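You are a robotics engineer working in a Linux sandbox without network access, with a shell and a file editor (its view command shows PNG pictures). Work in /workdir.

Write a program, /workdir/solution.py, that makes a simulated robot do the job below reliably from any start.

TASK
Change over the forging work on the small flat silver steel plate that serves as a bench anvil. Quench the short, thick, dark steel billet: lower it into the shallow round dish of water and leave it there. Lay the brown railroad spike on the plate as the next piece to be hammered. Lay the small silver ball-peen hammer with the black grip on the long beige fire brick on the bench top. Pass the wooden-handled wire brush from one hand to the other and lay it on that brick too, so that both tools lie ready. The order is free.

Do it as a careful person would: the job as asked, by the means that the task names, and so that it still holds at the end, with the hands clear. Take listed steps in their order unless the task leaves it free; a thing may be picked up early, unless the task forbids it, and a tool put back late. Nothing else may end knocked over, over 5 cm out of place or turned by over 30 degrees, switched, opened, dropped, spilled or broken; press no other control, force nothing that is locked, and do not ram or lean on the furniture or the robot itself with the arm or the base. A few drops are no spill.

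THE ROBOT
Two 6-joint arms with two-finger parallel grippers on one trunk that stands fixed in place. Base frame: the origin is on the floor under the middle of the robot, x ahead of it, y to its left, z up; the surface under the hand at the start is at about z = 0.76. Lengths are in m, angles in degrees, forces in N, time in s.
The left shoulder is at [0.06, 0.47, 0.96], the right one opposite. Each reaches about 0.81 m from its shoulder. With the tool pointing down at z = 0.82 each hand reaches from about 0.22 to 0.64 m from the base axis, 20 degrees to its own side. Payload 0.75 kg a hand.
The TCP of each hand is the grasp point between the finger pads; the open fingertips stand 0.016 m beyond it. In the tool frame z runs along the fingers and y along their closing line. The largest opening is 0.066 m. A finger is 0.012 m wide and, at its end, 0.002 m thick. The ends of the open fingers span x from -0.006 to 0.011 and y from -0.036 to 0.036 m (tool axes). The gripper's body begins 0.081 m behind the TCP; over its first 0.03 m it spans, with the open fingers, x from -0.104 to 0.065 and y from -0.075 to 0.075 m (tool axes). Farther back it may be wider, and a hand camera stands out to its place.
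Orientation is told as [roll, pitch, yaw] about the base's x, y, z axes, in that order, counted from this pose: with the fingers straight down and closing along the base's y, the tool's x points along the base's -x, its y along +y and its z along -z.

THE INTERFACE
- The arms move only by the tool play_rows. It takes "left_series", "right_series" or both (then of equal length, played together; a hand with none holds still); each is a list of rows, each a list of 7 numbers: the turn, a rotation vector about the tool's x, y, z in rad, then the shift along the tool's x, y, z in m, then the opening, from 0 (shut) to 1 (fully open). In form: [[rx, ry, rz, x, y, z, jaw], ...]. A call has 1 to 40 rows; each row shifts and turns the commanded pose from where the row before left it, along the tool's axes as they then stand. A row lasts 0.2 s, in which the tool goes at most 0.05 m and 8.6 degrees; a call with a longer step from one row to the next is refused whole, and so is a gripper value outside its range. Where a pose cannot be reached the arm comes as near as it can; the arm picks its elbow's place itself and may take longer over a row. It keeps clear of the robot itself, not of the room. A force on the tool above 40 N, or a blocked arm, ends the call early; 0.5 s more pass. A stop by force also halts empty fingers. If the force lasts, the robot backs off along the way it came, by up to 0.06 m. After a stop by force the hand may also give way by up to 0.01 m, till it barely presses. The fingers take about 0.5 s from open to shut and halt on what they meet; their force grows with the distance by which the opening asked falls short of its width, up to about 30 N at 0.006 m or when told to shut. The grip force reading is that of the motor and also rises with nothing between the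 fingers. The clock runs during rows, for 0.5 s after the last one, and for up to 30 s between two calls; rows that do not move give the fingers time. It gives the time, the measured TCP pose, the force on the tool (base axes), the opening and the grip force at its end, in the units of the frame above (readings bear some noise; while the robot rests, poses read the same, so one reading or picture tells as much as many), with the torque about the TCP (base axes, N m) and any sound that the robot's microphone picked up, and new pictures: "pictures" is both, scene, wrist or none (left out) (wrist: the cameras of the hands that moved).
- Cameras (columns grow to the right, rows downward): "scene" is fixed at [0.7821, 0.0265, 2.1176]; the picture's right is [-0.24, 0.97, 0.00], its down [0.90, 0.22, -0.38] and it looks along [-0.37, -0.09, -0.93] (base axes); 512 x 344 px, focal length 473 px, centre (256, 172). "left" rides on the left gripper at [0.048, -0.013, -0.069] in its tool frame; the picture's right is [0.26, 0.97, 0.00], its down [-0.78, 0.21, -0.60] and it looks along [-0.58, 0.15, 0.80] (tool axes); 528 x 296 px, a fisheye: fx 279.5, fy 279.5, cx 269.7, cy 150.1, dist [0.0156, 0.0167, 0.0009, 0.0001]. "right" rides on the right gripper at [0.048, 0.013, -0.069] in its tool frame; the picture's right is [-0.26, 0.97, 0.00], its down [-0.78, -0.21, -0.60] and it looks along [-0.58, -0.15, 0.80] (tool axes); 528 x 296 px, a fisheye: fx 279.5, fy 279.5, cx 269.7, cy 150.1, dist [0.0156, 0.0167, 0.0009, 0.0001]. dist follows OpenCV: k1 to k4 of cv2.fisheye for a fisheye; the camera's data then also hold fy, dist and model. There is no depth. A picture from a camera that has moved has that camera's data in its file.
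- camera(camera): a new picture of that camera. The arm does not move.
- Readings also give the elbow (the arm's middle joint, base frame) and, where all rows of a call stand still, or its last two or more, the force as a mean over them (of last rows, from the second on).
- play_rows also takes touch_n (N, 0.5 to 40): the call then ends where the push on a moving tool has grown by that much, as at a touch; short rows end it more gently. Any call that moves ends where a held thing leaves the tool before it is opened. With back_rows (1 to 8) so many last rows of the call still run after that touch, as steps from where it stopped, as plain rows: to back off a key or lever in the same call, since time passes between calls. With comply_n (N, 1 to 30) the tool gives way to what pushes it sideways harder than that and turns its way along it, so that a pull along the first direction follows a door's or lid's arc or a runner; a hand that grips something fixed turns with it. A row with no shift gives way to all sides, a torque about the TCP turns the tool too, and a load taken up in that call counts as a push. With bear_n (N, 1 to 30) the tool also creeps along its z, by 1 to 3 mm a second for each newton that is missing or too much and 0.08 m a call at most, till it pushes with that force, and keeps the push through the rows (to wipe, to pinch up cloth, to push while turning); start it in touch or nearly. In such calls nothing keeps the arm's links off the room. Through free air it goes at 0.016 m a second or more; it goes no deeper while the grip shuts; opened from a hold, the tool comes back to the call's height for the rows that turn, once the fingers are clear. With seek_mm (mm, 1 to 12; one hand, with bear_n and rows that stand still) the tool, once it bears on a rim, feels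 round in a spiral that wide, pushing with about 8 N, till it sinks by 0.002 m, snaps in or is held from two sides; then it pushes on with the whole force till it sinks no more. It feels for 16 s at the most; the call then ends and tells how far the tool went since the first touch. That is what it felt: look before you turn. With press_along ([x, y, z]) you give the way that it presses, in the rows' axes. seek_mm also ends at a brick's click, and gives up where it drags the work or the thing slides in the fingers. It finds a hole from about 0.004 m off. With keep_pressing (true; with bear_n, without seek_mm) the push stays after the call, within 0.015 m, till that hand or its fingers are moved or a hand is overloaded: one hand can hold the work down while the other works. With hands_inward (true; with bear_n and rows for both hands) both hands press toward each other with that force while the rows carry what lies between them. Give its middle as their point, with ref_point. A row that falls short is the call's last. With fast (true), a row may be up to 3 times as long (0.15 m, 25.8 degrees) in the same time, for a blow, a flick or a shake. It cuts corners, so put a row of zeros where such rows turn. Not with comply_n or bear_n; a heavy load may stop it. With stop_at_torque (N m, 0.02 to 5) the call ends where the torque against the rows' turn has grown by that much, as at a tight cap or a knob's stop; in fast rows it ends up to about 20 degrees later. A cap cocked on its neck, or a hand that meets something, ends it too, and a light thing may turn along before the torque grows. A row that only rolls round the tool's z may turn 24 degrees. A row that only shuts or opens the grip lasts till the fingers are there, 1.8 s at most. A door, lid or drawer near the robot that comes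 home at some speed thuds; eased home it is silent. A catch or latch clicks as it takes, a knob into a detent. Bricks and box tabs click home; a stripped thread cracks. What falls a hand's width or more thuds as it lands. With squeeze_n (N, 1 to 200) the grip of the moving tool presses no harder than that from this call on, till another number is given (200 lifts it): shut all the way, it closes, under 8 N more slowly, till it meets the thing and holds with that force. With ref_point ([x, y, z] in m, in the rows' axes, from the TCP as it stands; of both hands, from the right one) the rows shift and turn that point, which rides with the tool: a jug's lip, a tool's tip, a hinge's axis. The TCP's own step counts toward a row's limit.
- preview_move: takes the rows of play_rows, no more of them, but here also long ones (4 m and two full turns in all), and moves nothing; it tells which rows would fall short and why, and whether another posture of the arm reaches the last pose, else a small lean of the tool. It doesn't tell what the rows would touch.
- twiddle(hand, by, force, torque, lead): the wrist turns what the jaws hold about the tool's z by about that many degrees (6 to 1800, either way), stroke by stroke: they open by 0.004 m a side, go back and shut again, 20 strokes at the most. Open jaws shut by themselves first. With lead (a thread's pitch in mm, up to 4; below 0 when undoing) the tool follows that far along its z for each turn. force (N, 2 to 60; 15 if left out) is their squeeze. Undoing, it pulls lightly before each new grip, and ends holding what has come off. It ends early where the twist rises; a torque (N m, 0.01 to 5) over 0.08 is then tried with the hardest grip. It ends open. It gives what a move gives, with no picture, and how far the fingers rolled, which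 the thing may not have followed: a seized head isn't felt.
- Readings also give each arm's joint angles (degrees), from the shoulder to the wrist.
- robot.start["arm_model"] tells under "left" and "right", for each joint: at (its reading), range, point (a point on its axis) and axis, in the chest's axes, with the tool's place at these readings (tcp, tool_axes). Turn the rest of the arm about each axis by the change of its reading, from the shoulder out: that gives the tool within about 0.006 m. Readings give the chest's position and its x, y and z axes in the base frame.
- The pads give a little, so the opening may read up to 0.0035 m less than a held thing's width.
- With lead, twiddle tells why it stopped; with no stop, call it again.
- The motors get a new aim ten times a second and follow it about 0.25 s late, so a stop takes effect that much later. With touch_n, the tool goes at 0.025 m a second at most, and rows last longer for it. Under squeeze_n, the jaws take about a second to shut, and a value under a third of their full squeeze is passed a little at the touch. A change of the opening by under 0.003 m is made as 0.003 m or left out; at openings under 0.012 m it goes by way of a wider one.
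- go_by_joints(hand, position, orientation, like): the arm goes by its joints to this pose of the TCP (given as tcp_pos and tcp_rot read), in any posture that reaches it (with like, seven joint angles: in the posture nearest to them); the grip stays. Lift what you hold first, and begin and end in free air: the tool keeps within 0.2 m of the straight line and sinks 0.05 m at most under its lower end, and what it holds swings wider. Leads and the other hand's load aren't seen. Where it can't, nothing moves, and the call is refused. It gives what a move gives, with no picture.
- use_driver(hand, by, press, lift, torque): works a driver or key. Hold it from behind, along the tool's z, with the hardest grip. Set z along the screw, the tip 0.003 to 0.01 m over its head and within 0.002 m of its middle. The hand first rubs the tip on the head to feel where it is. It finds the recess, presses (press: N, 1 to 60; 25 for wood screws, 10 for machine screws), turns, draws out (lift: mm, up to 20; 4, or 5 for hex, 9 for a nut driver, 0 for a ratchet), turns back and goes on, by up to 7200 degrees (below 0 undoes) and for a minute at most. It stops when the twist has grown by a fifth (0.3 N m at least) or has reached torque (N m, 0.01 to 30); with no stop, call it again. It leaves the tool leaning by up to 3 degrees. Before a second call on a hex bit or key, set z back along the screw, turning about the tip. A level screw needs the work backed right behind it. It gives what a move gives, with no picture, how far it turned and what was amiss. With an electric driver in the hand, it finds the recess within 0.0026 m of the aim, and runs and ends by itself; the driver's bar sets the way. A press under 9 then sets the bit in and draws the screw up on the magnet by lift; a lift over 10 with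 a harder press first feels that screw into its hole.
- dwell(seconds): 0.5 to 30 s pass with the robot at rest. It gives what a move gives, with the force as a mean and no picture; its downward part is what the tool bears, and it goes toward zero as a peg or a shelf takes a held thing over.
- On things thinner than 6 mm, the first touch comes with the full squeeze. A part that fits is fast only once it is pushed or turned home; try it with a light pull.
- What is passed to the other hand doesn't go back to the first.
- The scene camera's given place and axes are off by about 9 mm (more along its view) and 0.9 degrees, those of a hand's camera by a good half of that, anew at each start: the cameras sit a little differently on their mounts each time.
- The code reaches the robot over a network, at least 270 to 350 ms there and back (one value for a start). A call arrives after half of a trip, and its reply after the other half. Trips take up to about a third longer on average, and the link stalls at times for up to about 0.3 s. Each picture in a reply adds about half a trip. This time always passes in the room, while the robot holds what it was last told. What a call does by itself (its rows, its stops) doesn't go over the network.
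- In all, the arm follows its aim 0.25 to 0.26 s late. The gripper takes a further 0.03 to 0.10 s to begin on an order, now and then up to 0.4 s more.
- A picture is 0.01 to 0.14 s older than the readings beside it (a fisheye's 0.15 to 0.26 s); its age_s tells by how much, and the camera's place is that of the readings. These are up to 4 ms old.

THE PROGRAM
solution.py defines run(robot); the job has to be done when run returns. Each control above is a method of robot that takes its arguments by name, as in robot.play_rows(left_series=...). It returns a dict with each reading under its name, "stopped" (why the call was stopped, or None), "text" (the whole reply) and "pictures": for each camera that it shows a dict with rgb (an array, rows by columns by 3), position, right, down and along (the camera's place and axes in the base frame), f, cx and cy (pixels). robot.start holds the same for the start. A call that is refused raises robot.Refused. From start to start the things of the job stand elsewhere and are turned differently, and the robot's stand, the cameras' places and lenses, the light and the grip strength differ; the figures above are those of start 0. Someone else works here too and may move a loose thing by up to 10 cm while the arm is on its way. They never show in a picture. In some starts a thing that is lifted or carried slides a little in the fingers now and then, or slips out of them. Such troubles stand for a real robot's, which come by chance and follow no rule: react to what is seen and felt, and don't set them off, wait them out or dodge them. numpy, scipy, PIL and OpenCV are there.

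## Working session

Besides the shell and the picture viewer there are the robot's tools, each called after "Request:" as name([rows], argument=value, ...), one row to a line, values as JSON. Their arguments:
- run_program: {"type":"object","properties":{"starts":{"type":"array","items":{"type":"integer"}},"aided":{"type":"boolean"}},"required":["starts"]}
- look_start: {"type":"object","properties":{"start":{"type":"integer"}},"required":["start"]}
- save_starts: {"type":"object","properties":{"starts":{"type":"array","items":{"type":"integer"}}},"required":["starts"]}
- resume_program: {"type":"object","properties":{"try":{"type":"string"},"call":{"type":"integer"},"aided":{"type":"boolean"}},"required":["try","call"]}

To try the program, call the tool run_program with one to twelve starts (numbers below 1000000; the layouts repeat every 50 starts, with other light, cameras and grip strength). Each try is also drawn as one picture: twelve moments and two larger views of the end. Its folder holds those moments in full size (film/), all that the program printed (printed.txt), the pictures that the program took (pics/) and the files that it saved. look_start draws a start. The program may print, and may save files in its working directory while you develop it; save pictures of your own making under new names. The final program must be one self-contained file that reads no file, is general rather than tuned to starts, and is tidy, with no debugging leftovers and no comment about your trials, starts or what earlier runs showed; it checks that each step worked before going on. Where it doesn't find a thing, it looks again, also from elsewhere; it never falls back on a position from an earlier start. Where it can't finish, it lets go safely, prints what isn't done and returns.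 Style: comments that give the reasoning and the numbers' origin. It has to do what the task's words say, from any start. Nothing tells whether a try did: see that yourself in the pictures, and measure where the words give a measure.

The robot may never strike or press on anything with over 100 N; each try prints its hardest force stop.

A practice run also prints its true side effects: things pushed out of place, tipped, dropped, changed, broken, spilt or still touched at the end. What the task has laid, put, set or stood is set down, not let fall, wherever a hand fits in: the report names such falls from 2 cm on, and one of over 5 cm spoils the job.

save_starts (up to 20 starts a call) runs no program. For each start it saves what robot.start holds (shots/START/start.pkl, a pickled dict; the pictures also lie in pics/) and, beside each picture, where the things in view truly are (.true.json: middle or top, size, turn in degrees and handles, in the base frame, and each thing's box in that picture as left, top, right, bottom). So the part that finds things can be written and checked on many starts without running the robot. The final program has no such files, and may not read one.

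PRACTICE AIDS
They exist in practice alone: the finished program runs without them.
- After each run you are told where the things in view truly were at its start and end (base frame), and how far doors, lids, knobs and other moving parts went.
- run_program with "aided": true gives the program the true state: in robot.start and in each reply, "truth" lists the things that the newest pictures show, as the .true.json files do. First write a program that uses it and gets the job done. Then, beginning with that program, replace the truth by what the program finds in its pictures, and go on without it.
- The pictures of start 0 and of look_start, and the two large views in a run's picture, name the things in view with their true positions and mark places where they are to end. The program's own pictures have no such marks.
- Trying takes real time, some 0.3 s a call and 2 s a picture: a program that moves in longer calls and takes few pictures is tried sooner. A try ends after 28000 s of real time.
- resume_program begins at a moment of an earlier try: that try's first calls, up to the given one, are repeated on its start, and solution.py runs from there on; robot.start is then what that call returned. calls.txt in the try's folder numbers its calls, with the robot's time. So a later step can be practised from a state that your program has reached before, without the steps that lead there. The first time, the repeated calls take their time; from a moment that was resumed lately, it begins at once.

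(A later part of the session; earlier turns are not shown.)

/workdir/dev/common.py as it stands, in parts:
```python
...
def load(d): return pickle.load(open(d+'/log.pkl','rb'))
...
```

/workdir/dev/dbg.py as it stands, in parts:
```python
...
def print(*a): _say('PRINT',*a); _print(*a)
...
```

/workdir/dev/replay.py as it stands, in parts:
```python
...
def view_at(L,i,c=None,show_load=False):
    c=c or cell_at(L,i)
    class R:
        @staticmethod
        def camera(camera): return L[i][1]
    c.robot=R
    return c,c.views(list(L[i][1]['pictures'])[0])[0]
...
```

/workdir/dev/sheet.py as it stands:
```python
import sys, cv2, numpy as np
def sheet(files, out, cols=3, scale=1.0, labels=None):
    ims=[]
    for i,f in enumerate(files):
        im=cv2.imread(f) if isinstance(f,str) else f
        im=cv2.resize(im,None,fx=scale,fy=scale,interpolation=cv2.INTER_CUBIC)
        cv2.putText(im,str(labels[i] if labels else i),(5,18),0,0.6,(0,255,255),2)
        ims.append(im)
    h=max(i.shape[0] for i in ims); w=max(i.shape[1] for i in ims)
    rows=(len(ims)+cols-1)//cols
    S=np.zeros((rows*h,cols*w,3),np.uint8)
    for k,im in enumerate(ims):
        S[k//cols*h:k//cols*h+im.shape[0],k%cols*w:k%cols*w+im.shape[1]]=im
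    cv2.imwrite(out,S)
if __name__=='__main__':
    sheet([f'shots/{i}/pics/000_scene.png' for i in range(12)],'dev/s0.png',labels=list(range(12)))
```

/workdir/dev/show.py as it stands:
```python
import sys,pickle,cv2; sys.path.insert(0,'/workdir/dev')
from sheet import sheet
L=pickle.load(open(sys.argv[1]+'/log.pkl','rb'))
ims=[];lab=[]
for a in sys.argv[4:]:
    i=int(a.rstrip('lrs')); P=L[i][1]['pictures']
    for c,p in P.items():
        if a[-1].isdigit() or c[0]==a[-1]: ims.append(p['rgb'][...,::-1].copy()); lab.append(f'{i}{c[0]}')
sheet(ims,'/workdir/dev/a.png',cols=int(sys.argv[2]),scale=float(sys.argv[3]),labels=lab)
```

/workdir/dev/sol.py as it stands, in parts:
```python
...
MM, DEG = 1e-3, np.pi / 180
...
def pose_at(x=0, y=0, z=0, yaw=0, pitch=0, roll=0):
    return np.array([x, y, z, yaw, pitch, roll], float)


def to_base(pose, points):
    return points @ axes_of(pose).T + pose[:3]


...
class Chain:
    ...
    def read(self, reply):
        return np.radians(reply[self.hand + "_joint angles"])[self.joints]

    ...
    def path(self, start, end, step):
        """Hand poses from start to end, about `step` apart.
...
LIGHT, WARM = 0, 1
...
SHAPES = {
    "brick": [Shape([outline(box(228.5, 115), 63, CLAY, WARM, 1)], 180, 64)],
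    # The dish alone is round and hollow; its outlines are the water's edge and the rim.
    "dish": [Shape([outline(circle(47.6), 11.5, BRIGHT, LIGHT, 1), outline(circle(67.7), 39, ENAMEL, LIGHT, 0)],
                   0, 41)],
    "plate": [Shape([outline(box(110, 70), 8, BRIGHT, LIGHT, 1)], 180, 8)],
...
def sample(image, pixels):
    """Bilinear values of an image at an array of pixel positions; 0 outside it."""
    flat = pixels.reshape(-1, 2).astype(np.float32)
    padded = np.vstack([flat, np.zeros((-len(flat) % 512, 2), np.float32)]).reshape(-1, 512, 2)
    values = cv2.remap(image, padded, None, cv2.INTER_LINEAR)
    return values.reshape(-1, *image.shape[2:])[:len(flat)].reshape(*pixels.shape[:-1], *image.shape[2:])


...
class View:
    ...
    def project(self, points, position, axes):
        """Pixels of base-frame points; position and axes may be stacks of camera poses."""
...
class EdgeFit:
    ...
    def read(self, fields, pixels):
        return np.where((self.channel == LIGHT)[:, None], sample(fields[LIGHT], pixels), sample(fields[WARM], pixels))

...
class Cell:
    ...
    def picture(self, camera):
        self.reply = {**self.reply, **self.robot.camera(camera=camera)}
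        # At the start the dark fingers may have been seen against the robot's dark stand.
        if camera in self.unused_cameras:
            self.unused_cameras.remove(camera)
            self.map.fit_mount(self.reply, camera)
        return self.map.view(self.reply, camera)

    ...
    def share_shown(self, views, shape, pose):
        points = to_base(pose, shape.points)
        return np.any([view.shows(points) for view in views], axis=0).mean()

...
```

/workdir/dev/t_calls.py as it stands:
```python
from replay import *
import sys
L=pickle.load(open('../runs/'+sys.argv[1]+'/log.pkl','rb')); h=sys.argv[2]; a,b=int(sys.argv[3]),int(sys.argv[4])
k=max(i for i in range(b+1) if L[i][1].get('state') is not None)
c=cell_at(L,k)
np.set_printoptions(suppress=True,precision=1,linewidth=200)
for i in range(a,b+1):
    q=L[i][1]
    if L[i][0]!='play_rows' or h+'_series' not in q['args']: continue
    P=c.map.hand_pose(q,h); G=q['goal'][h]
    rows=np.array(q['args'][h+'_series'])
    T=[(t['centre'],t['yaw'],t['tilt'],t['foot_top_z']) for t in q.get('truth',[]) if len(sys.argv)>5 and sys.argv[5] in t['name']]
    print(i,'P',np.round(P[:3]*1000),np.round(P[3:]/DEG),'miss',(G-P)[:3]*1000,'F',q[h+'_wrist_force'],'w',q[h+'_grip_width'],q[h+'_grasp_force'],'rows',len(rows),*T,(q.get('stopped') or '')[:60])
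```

```bash
cd /workdir/dev && python3 t_calls.py 022_start62 left 96 116 brush | cut -c1-200; python3 t_calls.py 022_start62 right 104 127 brush | cut -c1-200; python3 show.py ../runs/022_start51 2 1.3 59 61 69 75
```

```text
96 P [343. 170. 842.] [-13. -24.  -0.] miss [ -3.9   3.3 -17.4] F [-2.3, 2.3, 4.3] w 0.0478 0.1 rows 4 ([0.26, 0.195, 0.808], -14.0, 12, [0.76, 0.856]) 
97 P [341. 172. 824.] [-14. -26.  -1.] miss [-1.7  1.6 -0.2] F [3.2, -3.3, 5.2] w 0.0478 0.1 rows 4 ([0.26, 0.195, 0.808], -14.0, 12, [0.76, 0.856]) 
98 P [339. 174. 824.] [-13. -26.  -0.] miss [-0.   0.2  0.3] F [-1.5, 0.5, 2.9] w 0.0478 0.1 rows 3 ([0.26, 0.195, 0.808], -14.0, 12, [0.76, 0.856]) 
99 P [339. 174. 797.] [-13. -26.   0.] miss [ 0.1 -0.5  0.3] F [1.3, -1.0, 4.7] w 0.0478 0.0 rows 7 ([0.26, 0.195, 0.808], -14.0, 12, [0.76, 0.856]) 
100 P [340. 174. 796.] [-13. -26.   0.] miss [-0.3 -0.2  0.9] F [5.9, -5.8, 7.9] w 0.027 33.1 rows 3 ([0.26, 0.193, 0.808], -15.0, 12, [0.76, 0.856]) 
101 P [334. 178. 906.] [-12. -28.   1.] miss [ 5.  -4.5 17.8] F [3.1, -2.9, -8.0] w 0.0267 32.8 rows 13 ([0.254, 0.198, 0.92], -15.0, 14, [0.867, 0.973]) 
102 P [340. 173. 922.] [-13. -26.   0.] miss [-0.6  0.8  2.2] F [-0.9, 0.8, -9.6] w 0.0267 32.7 rows 4 ([0.259, 0.194, 0.933], -15.0, 12, [0.885, 0.981]) 
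103 P [362.  19. 919.] [ 90. -26.   0.] miss [-2.1 -0.2  4.4] F [10.2, -9.8, -3.6] w 0.0267 32.8 rows 25 ([0.361, -0.067, 0.932], 89.0, 12, [0.884, 0.981]) 
104 P [363.  16. 860.] [ 90. -27.  -2.] miss [ -3.2   2.7 -17.4] F [2.7, -2.3, 5.5] w 0.0267 32.2 rows 9 ([0.363, -0.07, 0.875], 89.0, 14, [0.823, 0.927]) 
105 P [358.  17. 843.] [ 89. -27.  -0.] miss [1.8 1.3 0. ] F [0.0, -0.6, 3.7] w 0.0267 32.9 rows 4 ([0.357, -0.07, 0.857], 88.0, 14, [0.806, 0.908]) 
112 P [357.  19. 838.] [ 90. -26.   1.] miss [ 3.5 -0.6  4.2] F [-5.5, 6.6, -0.7] w 0.0568 0.0 rows 3 ([0.356, -0.07, 0.84], 89.0, 5, [0.81, 0.871]) 
113 P [357.  57. 907.] [ 90. -25.   1.] miss [ 2.9  0.9 16.4] F [9.8, -13.0, -3.6] w 0.0568 0.1 rows 10 ([0.355, -0.07, 0.839], 89.0, 5, [0.808, 0.87]) 
114 P [  89.  219. 1014.] [-80.  -0.   0.] miss [1.4 0.7 5.6] F [1.7, -11.7, 3.3] w 0.0658 0.1 rows 40 ([0.355, -0.071, 0.838], 89.0, 5, [0.806, 0.869]) 
115 P [  89.  220. 1014.] [-80.  -0.   0.] miss [1.5 0.2 5.7] F [3.0, -11.9, 2.9] w 0.0658 0.1 rows 2 ([0.355, -0.071, 0.837], 89.0, 5, [0.806, 0.869]) 
106 P [ 358. -118.  958.] [92. 35. -3.] miss [ -1.9   1.9 -23. ] F [-11.6, -7.6, -1.9] w 0.0655 0.1 rows 15 ([0.356, -0.069, 0.856], 88.0, 13, [0.805, 0.906]) 
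107 P [359. -55. 897.] [91. 35. -3.] miss [ -2.3   2.8 -24.8] F [-7.3, -10.2, 4.0] w 0.0565 0.0 rows 10 ([0.356, -0.069, 0.855], 88.0, 13, [0.804, 0.905]) 
108 P [357. -52. 874.] [89. 35. -0.] miss [-0.2 -0.8 -1. ] F [-6.3, -7.5, 4.4] w 0.0565 0.1 rows 4 ([0.356, -0.069, 0.854], 88.0, 13, [0.804, 0.905]) 
109 P [359. -48. 847.] [90. 36. -1.] miss [-2.4 -4.6 -5.6] F [3.1, 1.7, 5.8] w 0.0565 0.1 rows 8 ([0.357, -0.069, 0.845], 89.0, 7, [0.809, 0.88]) 
110 P [357. -52. 842.] [90. 35. -0.] miss [ 0.  -0.8  0.1] F [-0.5, -0.3, 5.2] w 0.0565 0.1 rows 3 ([0.357, -0.069, 0.842], 89.0, 5, [0.811, 0.874]) 
111 P [357. -52. 841.] [90. 35. -0.] miss [-0.  -0.3  1.1] F [1.2, 2.9, 5.4] w 0.0258 32.7 rows 3 ([0.356, -0.069, 0.842], 89.0, 5, [0.811, 0.872]) 
116 P [352. -59. 892.] [88. 32.  2.] miss [ 4.7  6.2 26.9] F [-0.1, 1.8, -9.3] w 0.0258 32.9 rows 9 ([0.352, -0.076, 0.894], 89.0, 7, [0.857, 0.931]) 
117 P [356. -53. 917.] [89. 35.  0.] miss [ 0.4 -0.2  1.8] F [-0.8, 3.2, -9.9] w 0.0258 33.0 rows 4 ([0.356, -0.07, 0.918], 89.0, 4, [0.888, 0.949]) 
118 P [ 599. -246.  935.] [82. 37. -1.] miss [ -1.5  -6.1 -16.3] F [-23.5, -3.6, -2.3] w 0.0258 33.3 rows 19 ([0.597, -0.264, 0.934], 80.0, 3, [0.908, 0.96]) 
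121 P [ 601. -247.  904.] [82. 37. -1.] miss [ -4.1  -5.8 -21.6] F [3.1, 0.8, 4.6] w 0.0258 32.8 rows 6 ([0.6, -0.264, 0.902], 80.0, 3, [0.876, 0.928]) 
122 P [ 598. -252.  882.] [81. 35. -0.] miss [-0.5 -0.9  0.2] F [3.4, 0.3, 4.1] w 0.0258 33.0 rows 4 ([0.596, -0.269, 0.881], 80.0, 4, [0.851, 0.911]) 
123 P [ 598. -252.  855.] [81. 35. -0.] miss [-0.4 -0.1 -1.2] F [4.2, 0.3, 5.0] w 0.0258 33.2 rows 7 ([0.596, -0.269, 0.854], 80.0, 4, [0.824, 0.885]) 
124 P [ 598. -252.  849.] [81. 35. -0.] miss [-0.8 -0.4 -2.9] F [4.0, 0.6, 5.2] w 0.0255 33.2 rows 4 ([0.596, -0.269, 0.847], 80.0, 1, [0.824, 0.87]) 
125 P [ 598. -252.  849.] [80. 35. -0.] miss [ 0.7 -0.5 -0.2] F [-12.7, -2.2, 0.6] w 0.0255 33.4 rows 3 ([0.595, -0.269, 0.847], 80.0, 1, [0.824, 0.869]) 
126 P [ 594. -252.  895.] [79. 34.  3.] miss [ 4.  -0.5 25.1] F [0.0, 0.6, -9.5] w 0.0255 33.0 rows 8 ([0.592, -0.268, 0.894], 80.0, 3, [0.869, 0.919]) 
127 P [ 598. -251.  921.] [81. 35. -0.] miss [-0.1 -0.9 -0.2] F [2.0, 0.8, -9.7] w 0.0255 33.0 rows 4 ([0.596, -0.268, 0.918], 80.0, 1, [0.896, 0.941]) 
```

View /workdir/dev/a.png

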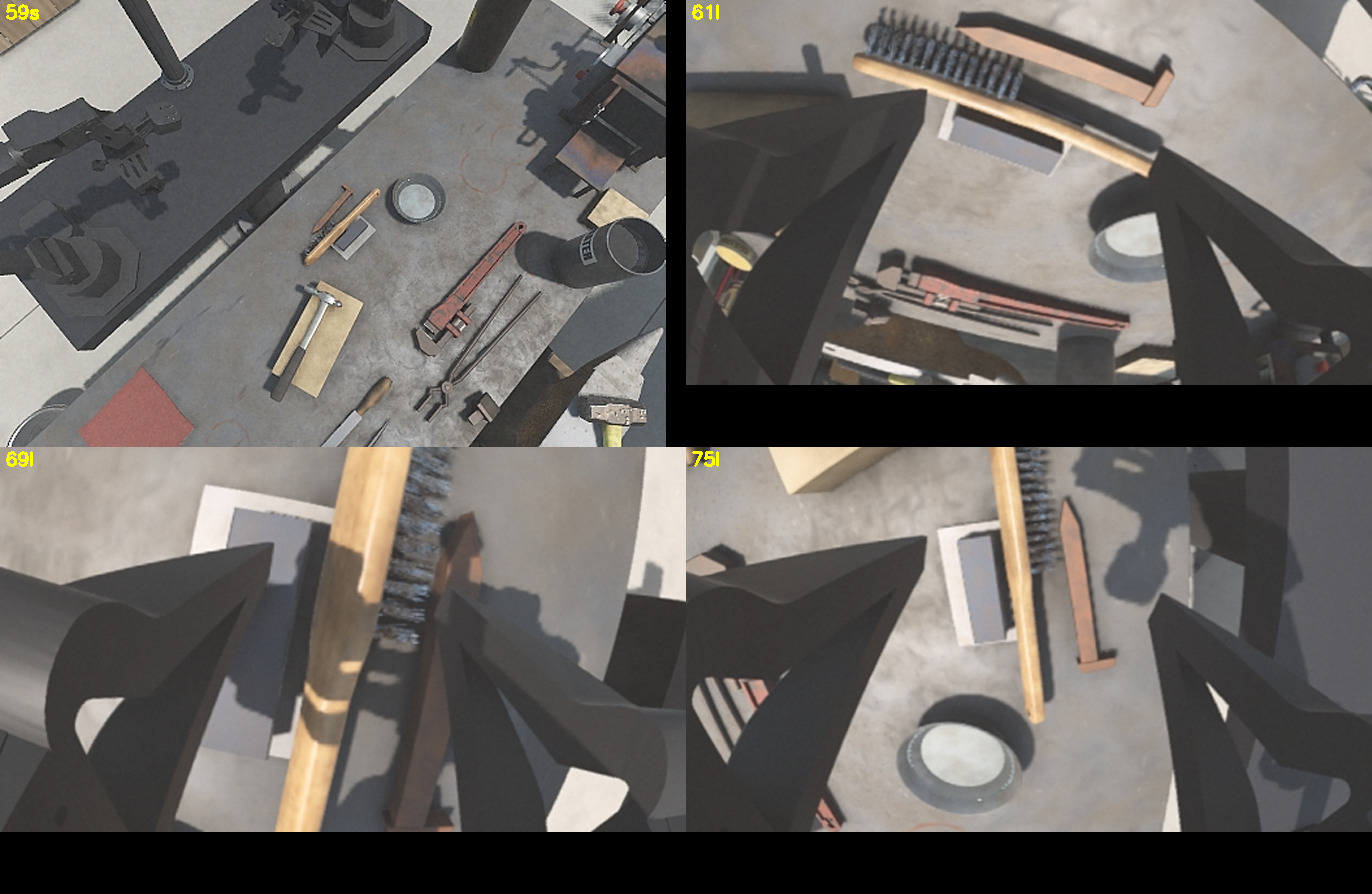

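```bash
cd /workdir/dev && cat > mkfallen.py <<'E'
from replay import *
import glob,os
D=[]
for run in sorted(glob.glob('../runs/*')):
    if not os.path.exists(run+'/log.pkl') or not os.path.exists(run+'/trace.txt'): continue
    tr=open(run+'/trace.txt').read().split('\n')
    slips=[int(l.split()[0]) for l in tr if 'brush has slipped' in l]
    if not slips: continue
    L=pickle.load(open(run+'/log.pkl','rb'))
    seen={}
    for i in range(slips[0],len(L)):
        q=L[i][1]
        if not q.get('pictures') or not q.get('state'): continue
        T=[t for t in q.get('truth',[]) if t['name']=='wire brush']
        if not T or any(l and l[0]=='brush' for l in q['state'][2].values()): continue
        t=T[0]; cam=list(q['pictures'])[0]
        try: c,v=view_at(L,i)
        except Exception as e: print(run,i,e); continue
        d=np.linalg.norm(v.position-t['centre'])
        P=pose_at(*t['centre'][:2],t['foot_top_z'][0],t['yaw']*DEG)
        sh=c.share_shown([v],SHAPES['brush'][0],P)
        if cam!='scene' and (not .17<d<.4 or sh<.5): continue
        key=(tuple(np.round(np.array(t['centre'])*50)),round(t['tilt']/20),cam=='scene')
        if key in seen: continue
        seen[key]=1
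        r={}
        for m,qq in L[:i+1]: r={**r,**qq}
        D.append(dict(run=run[8:],i=i,t=t,cam=cam,d=d,L=[('start',L[0][1]),('camera',{**r,**q})],truth=q['truth']))
        print(run[8:],i,cam,t['centre'],t['yaw'],t['tilt'],t['foot_top_z'],'d %.2f sh %.2f'%(d,sh))
pickle.dump(D,open('fallen.pkl','wb'))
E
python3 mkfallen.py > fallen.txt; wc -l fallen.txt; awk '{print}' fallen.txt | grep -c scene; ls -la fallen.pkl; grep -c "" fallen.txt; awk '$8>30' fallen.txt | cut -c1-110
```

```text
90 fallen.txt
55
-rw-r--r-- 1 agent agent 82623274 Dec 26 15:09 fallen.pkl
90
016_start62 54 scene [0.312, 0.328, 0.774] -42.0 83 [0.757, 0.792] d 1.53 sh 1.00
016_start62 56 left [0.312, 0.328, 0.774] -42.0 83 [0.757, 0.792] d 0.26 sh 0.70
016_start62 78 scene [0.308, 0.322, 0.774] -44.0 83 [0.757, 0.792] d 1.53 sh 1.00
016_start62 80 left [0.308, 0.322, 0.774] -44.0 83 [0.757, 0.792] d 0.25 sh 0.73
016_start62 128 scene [0.297, 0.308, 0.774] -46.0 83 [0.757, 0.792] d 1.53 sh 1.00
016_start62 130 left [0.297, 0.308, 0.774] -46.0 83 [0.757, 0.792] d 0.25 sh 0.75
016_start62 178 scene [0.286, 0.294, 0.774] -50.0 83 [0.757, 0.792] d 1.52 sh 1.00
016_start62 180 left [0.286, 0.294, 0.774] -50.0 83 [0.757, 0.792] d 0.25 sh 0.74
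016_start62 216 scene [0.285, 0.287, 0.774] -51.0 83 [0.757, 0.792] d 1.52 sh 1.00
020_start12 68 scene [0.322, 0.275, 0.774] -28.0 83 [0.757, 0.792] d 1.49 sh 1.00
020_start12 70 left [0.322, 0.275, 0.774] -28.0 83 [0.757, 0.792] d 0.27 sh 0.69
020_start12 121 scene [0.597, -0.274, 0.838] 80.0 83 [0.821, 0.856] d 1.40 sh 1.00
020_start31 53 scene [0.288, 0.077, 0.778] 82.0 178 [0.755, 0.801] d 1.11 sh 1.00
020_start31 55 left [0.288, 0.077, 0.778] 82.0 178 [0.755, 0.801] d 0.27 sh 0.71
020_start31 110 scene [0.503, -0.372, 0.842] 22.0 177 [0.819, 0.865] d 0.99 sh 1.00
021_start0 74 scene [0.38, -0.203, 0.778] 91.0 109 [0.758, 0.799] d 1.41 sh 1.00
021_start0 79 right [0.38, -0.203, 0.778] 91.0 109 [0.758, 0.799] d 0.26 sh 0.74
021_start0 207 scene [0.37, -0.205, 0.777] 94.0 99 [0.759, 0.795] d 1.42 sh 1.00
021_start0 209 right [0.37, -0.205, 0.777] 94.0 99 [0.759, 0.795] d 0.27 sh 0.71
021_start0 233 scene [0.371, -0.205, 0.774] 94.0 83 [0.757, 0.792] d 1.42 sh 1.00
021_start0 284 right [0.371, -0.205, 0.774] 94.0 83 [0.757, 0.792] d 0.28 sh 0.70
021_start0 312 scene [0.37, -0.205, 0.774] 94.0 83 [0.757, 0.792] d 1.42 sh 1.00
021_start0 314 right [0.37, -0.205, 0.774] 94.0 83 [0.757, 0.792] d 0.28 sh 0.71
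021_start18 81 scene [0.358, -0.01, 0.778] 87.0 178 [0.755, 0.801] d 1.40 sh 1.00
021_start18 83 right [0.358, -0.01, 0.778] 87.0 178 [0.755, 0.801] d 0.27 sh 0.73
021_start18 116 scene [0.509, -0.256, 0.842] 102.0 177 [0.819, 0.865] d 1.39 sh 1.00
021_start18 118 right [0.509, -0.256, 0.842] 102.0 177 [0.819, 0.865] d 0.23 sh 0.57
021_start26 90 scene [0.285, 0.025, 0.774] -117.0 83 [0.757, 0.792] d 1.09 sh 1.00
021_start26 92 right [0.285, 0.025, 0.774] -117.0 83 [0.757, 0.792] d 0.27 sh 0.85
021_start26 112 scene [0.483, -0.335, 0.838] -89.0 83 [0.821, 0.856] d 1.05 sh 1.00
021_start28 71 scene [0.541, -0.114, 0.774] -81.0 83 [0.757, 0.792] d 1.08 sh 1.00
021_start28 73 right [0.541, -0.114, 0.774] -81.0 83 [0.757, 0.792] d 0.29 sh 0.97
021_start28 108 scene [0.542, -0.295, 0.838] -63.0 83 [0.821, 0.856] d 1.08 sh 1.00
021_start33 86 scene [0.209, -0.254, 0.014] 21.0 83 [-0.003, 0.032] d 1.85 sh 1.00
022_start50 90 scene [0.601, -0.431, 0.778] 77.0 178 [0.755, 0.801] d 1.06 sh 1.00
022_start50 92 right [0.601, -0.431, 0.778] 77.0 178 [0.755, 0.801] d 0.25 sh 0.76
022_start50 126 scene [0.518, -0.361, 0.842] 56.0 177 [0.819, 0.865] d 0.98 sh 1.00
022_start51 59 scene [0.38, 0.018, 0.779] -89.0 65 [0.757, 0.802] d 1.02 sh 1.00
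022_start51 61 left [0.38, 0.018, 0.779] -89.0 65 [0.757, 0.802] d 0.28 sh 0.83
022_start51 191 scene [0.368, 0.016, 0.774] -88.0 83 [0.757, 0.792] d 1.03 sh 1.00
022_start51 195 left [0.368, 0.016, 0.774] -88.0 83 [0.757, 0.792] d 0.29 sh 0.94
022_start51 214 scene [0.361, 0.018, 0.778] -88.0 178 [0.755, 0.801] d 1.03 sh 1.00
022_start52 75 scene [0.516, -0.084, 0.778] -159.0 178 [0.755, 0.801] d 1.07 sh 1.00
022_start52 77 right [0.516, -0.084, 0.778] -159.0 178 [0.755, 0.801] d 0.28 sh 0.86
022_start52 110 scene [0.563, -0.348, 0.842] 159.0 177 [0.819, 0.865] d 1.05 sh 1.00
022_start54 73 scene [0.514, -0.334, 0.778] -16.0 178 [0.755, 0.801] d 1.16 sh 1.00
022_start57 55 scene [0.317, 0.258, 0.774] -71.0 83 [0.757, 0.792] d 1.50 sh 1.00
022_start57 57 left [0.317, 0.258, 0.774] -71.0 83 [0.757, 0.792] d 0.26 sh 0.70
022_start57 108 scene [0.521, -0.325, 0.838] 60.0 83 [0.821, 0.856] d 1.40 sh 1.00
022_start58 69 scene [0.399, -0.022, 0.786] -87.0 84 [0.756, 0.817] d 1.43 sh 1.00
022_start58 71 right [0.399, -0.022, 0.786] -87.0 84 [0.756, 0.817] d 0.28 sh 0.87
022_start58 94 scene [0.385, -0.042, 0.79] -87.0 83 [0.773, 0.808] d 1.42 sh 1.00
022_start58 97 left [0.385, -0.042, 0.79] -87.0 83 [0.773, 0.808] d 0.23 sh 0.85
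022_start58 146 scene [0.39, -0.042, 0.79] -91.0 83 [0.773, 0.808] d 1.42 sh 1.00
022_start58 148 right [0.39, -0.042, 0.79] -91.0 83 [0.773, 0.808] d 0.27 sh 0.70
022_start63 73 scene [0.485, -0.095, 0.774] -110.0 83 [0.757, 0.792] d 0.97 sh 1.00
022_start63 75 right [0.485, -0.095, 0.774] -110.0 83 [0.757, 0.792] d 0.29 sh 0.86
022_start63 103 scene [0.537, -0.289, 0.838] -118.0 83 [0.821, 0.856] d 0.93 sh 1.00
022_start66 56 scene [0.243, 0.122, 0.774] -99.0 82 [0.756, 0.792] d 1.05 sh 1.00
022_start66 58 left [0.243, 0.122, 0.774] -99.0 82 [0.756, 0.792] d 0.27 sh 0.81
022_start66 97 scene [0.575, -0.292, 0.838] -79.0 83 [0.821, 0.856] d 1.14 sh 1.00
```

```bash
cd /workdir/dev && cat > t_rough.py <<'E'
from replay import *
from sheet import sheet
import sys
D=pickle.load(open('fallen.pkl','rb'))
sel=[('021_start0',74),('021_start0',79),('022_start51',59),('022_start51',61),('022_start58',69),('022_start58',71),('022_start58',94),('022_start58',97),('021_start18',116),('021_start18',118),('022_start54',73),('022_start52',77),('022_start66',56),('022_start66',58)]
sel+= [(d['run'],d['i']) for d in D if d['t']['tilt']<20][:6]
ims=[];lab=[]
for d in D:
    if (d['run'],d['i']) not in sel: continue
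    c,v=view_at(d['L'],1); t=d['t']
    x,y=np.meshgrid(np.arange(-150,150,1.)*MM,np.arange(55,-55,-1.)*MM)
    P=pose_at(*t['centre'][:2],t['foot_top_z'][0]+.025,t['yaw']*DEG)
    px=v.project(to_base(P,np.dstack([x,y,0*x])),v.position,v.axes)
    rgb=sample(v.picture['rgb'],px)[...,::-1]
    light=v.channels[LIGHT]
    hp=np.abs(light-cv2.medianBlur(light,5 if d['cam']!='scene' else 3))
    r=cv2.GaussianBlur(hp,(0,0),3 if d['cam']!='scene' else 1.3)
    rr=np.clip(sample(r,px)*255/.1,0,255).astype(np.uint8)
    ims.append(np.hstack([rgb,cv2.cvtColor(rr,cv2.COLOR_GRAY2BGR)])); lab.append(f"{d['run']} {d['i']} {t['tilt']}")
sheet(ims,'a.png',cols=2,scale=1.15,labels=lab)
E
python3 t_rough.py; cat sheet.py
```

```text
import sys, cv2, numpy as np
def sheet(files, out, cols=3, scale=1.0, labels=None):
    ims=[]
    for i,f in enumerate(files):
        im=cv2.imread(f) if isinstance(f,str) else f
        im=cv2.resize(im,None,fx=scale,fy=scale,interpolation=cv2.INTER_CUBIC)
        cv2.putText(im,str(labels[i] if labels else i),(5,18),0,0.6,(0,255,255),2)
        ims.append(im)
    h=max(i.shape[0] for i in ims); w=max(i.shape[1] for i in ims)
    rows=(len(ims)+cols-1)//cols
    S=np.zeros((rows*h,cols*w,3),np.uint8)
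    for k,im in enumerate(ims):
        S[k//cols*h:k//cols*h+im.shape[0],k%cols*w:k%cols*w+im.shape[1]]=im
    cv2.imwrite(out,S)
if __name__=='__main__':
    sheet([f'shots/{i}/pics/000_scene.png' for i in range(12)],'dev/s0.png',labels=list(range(12)))
```

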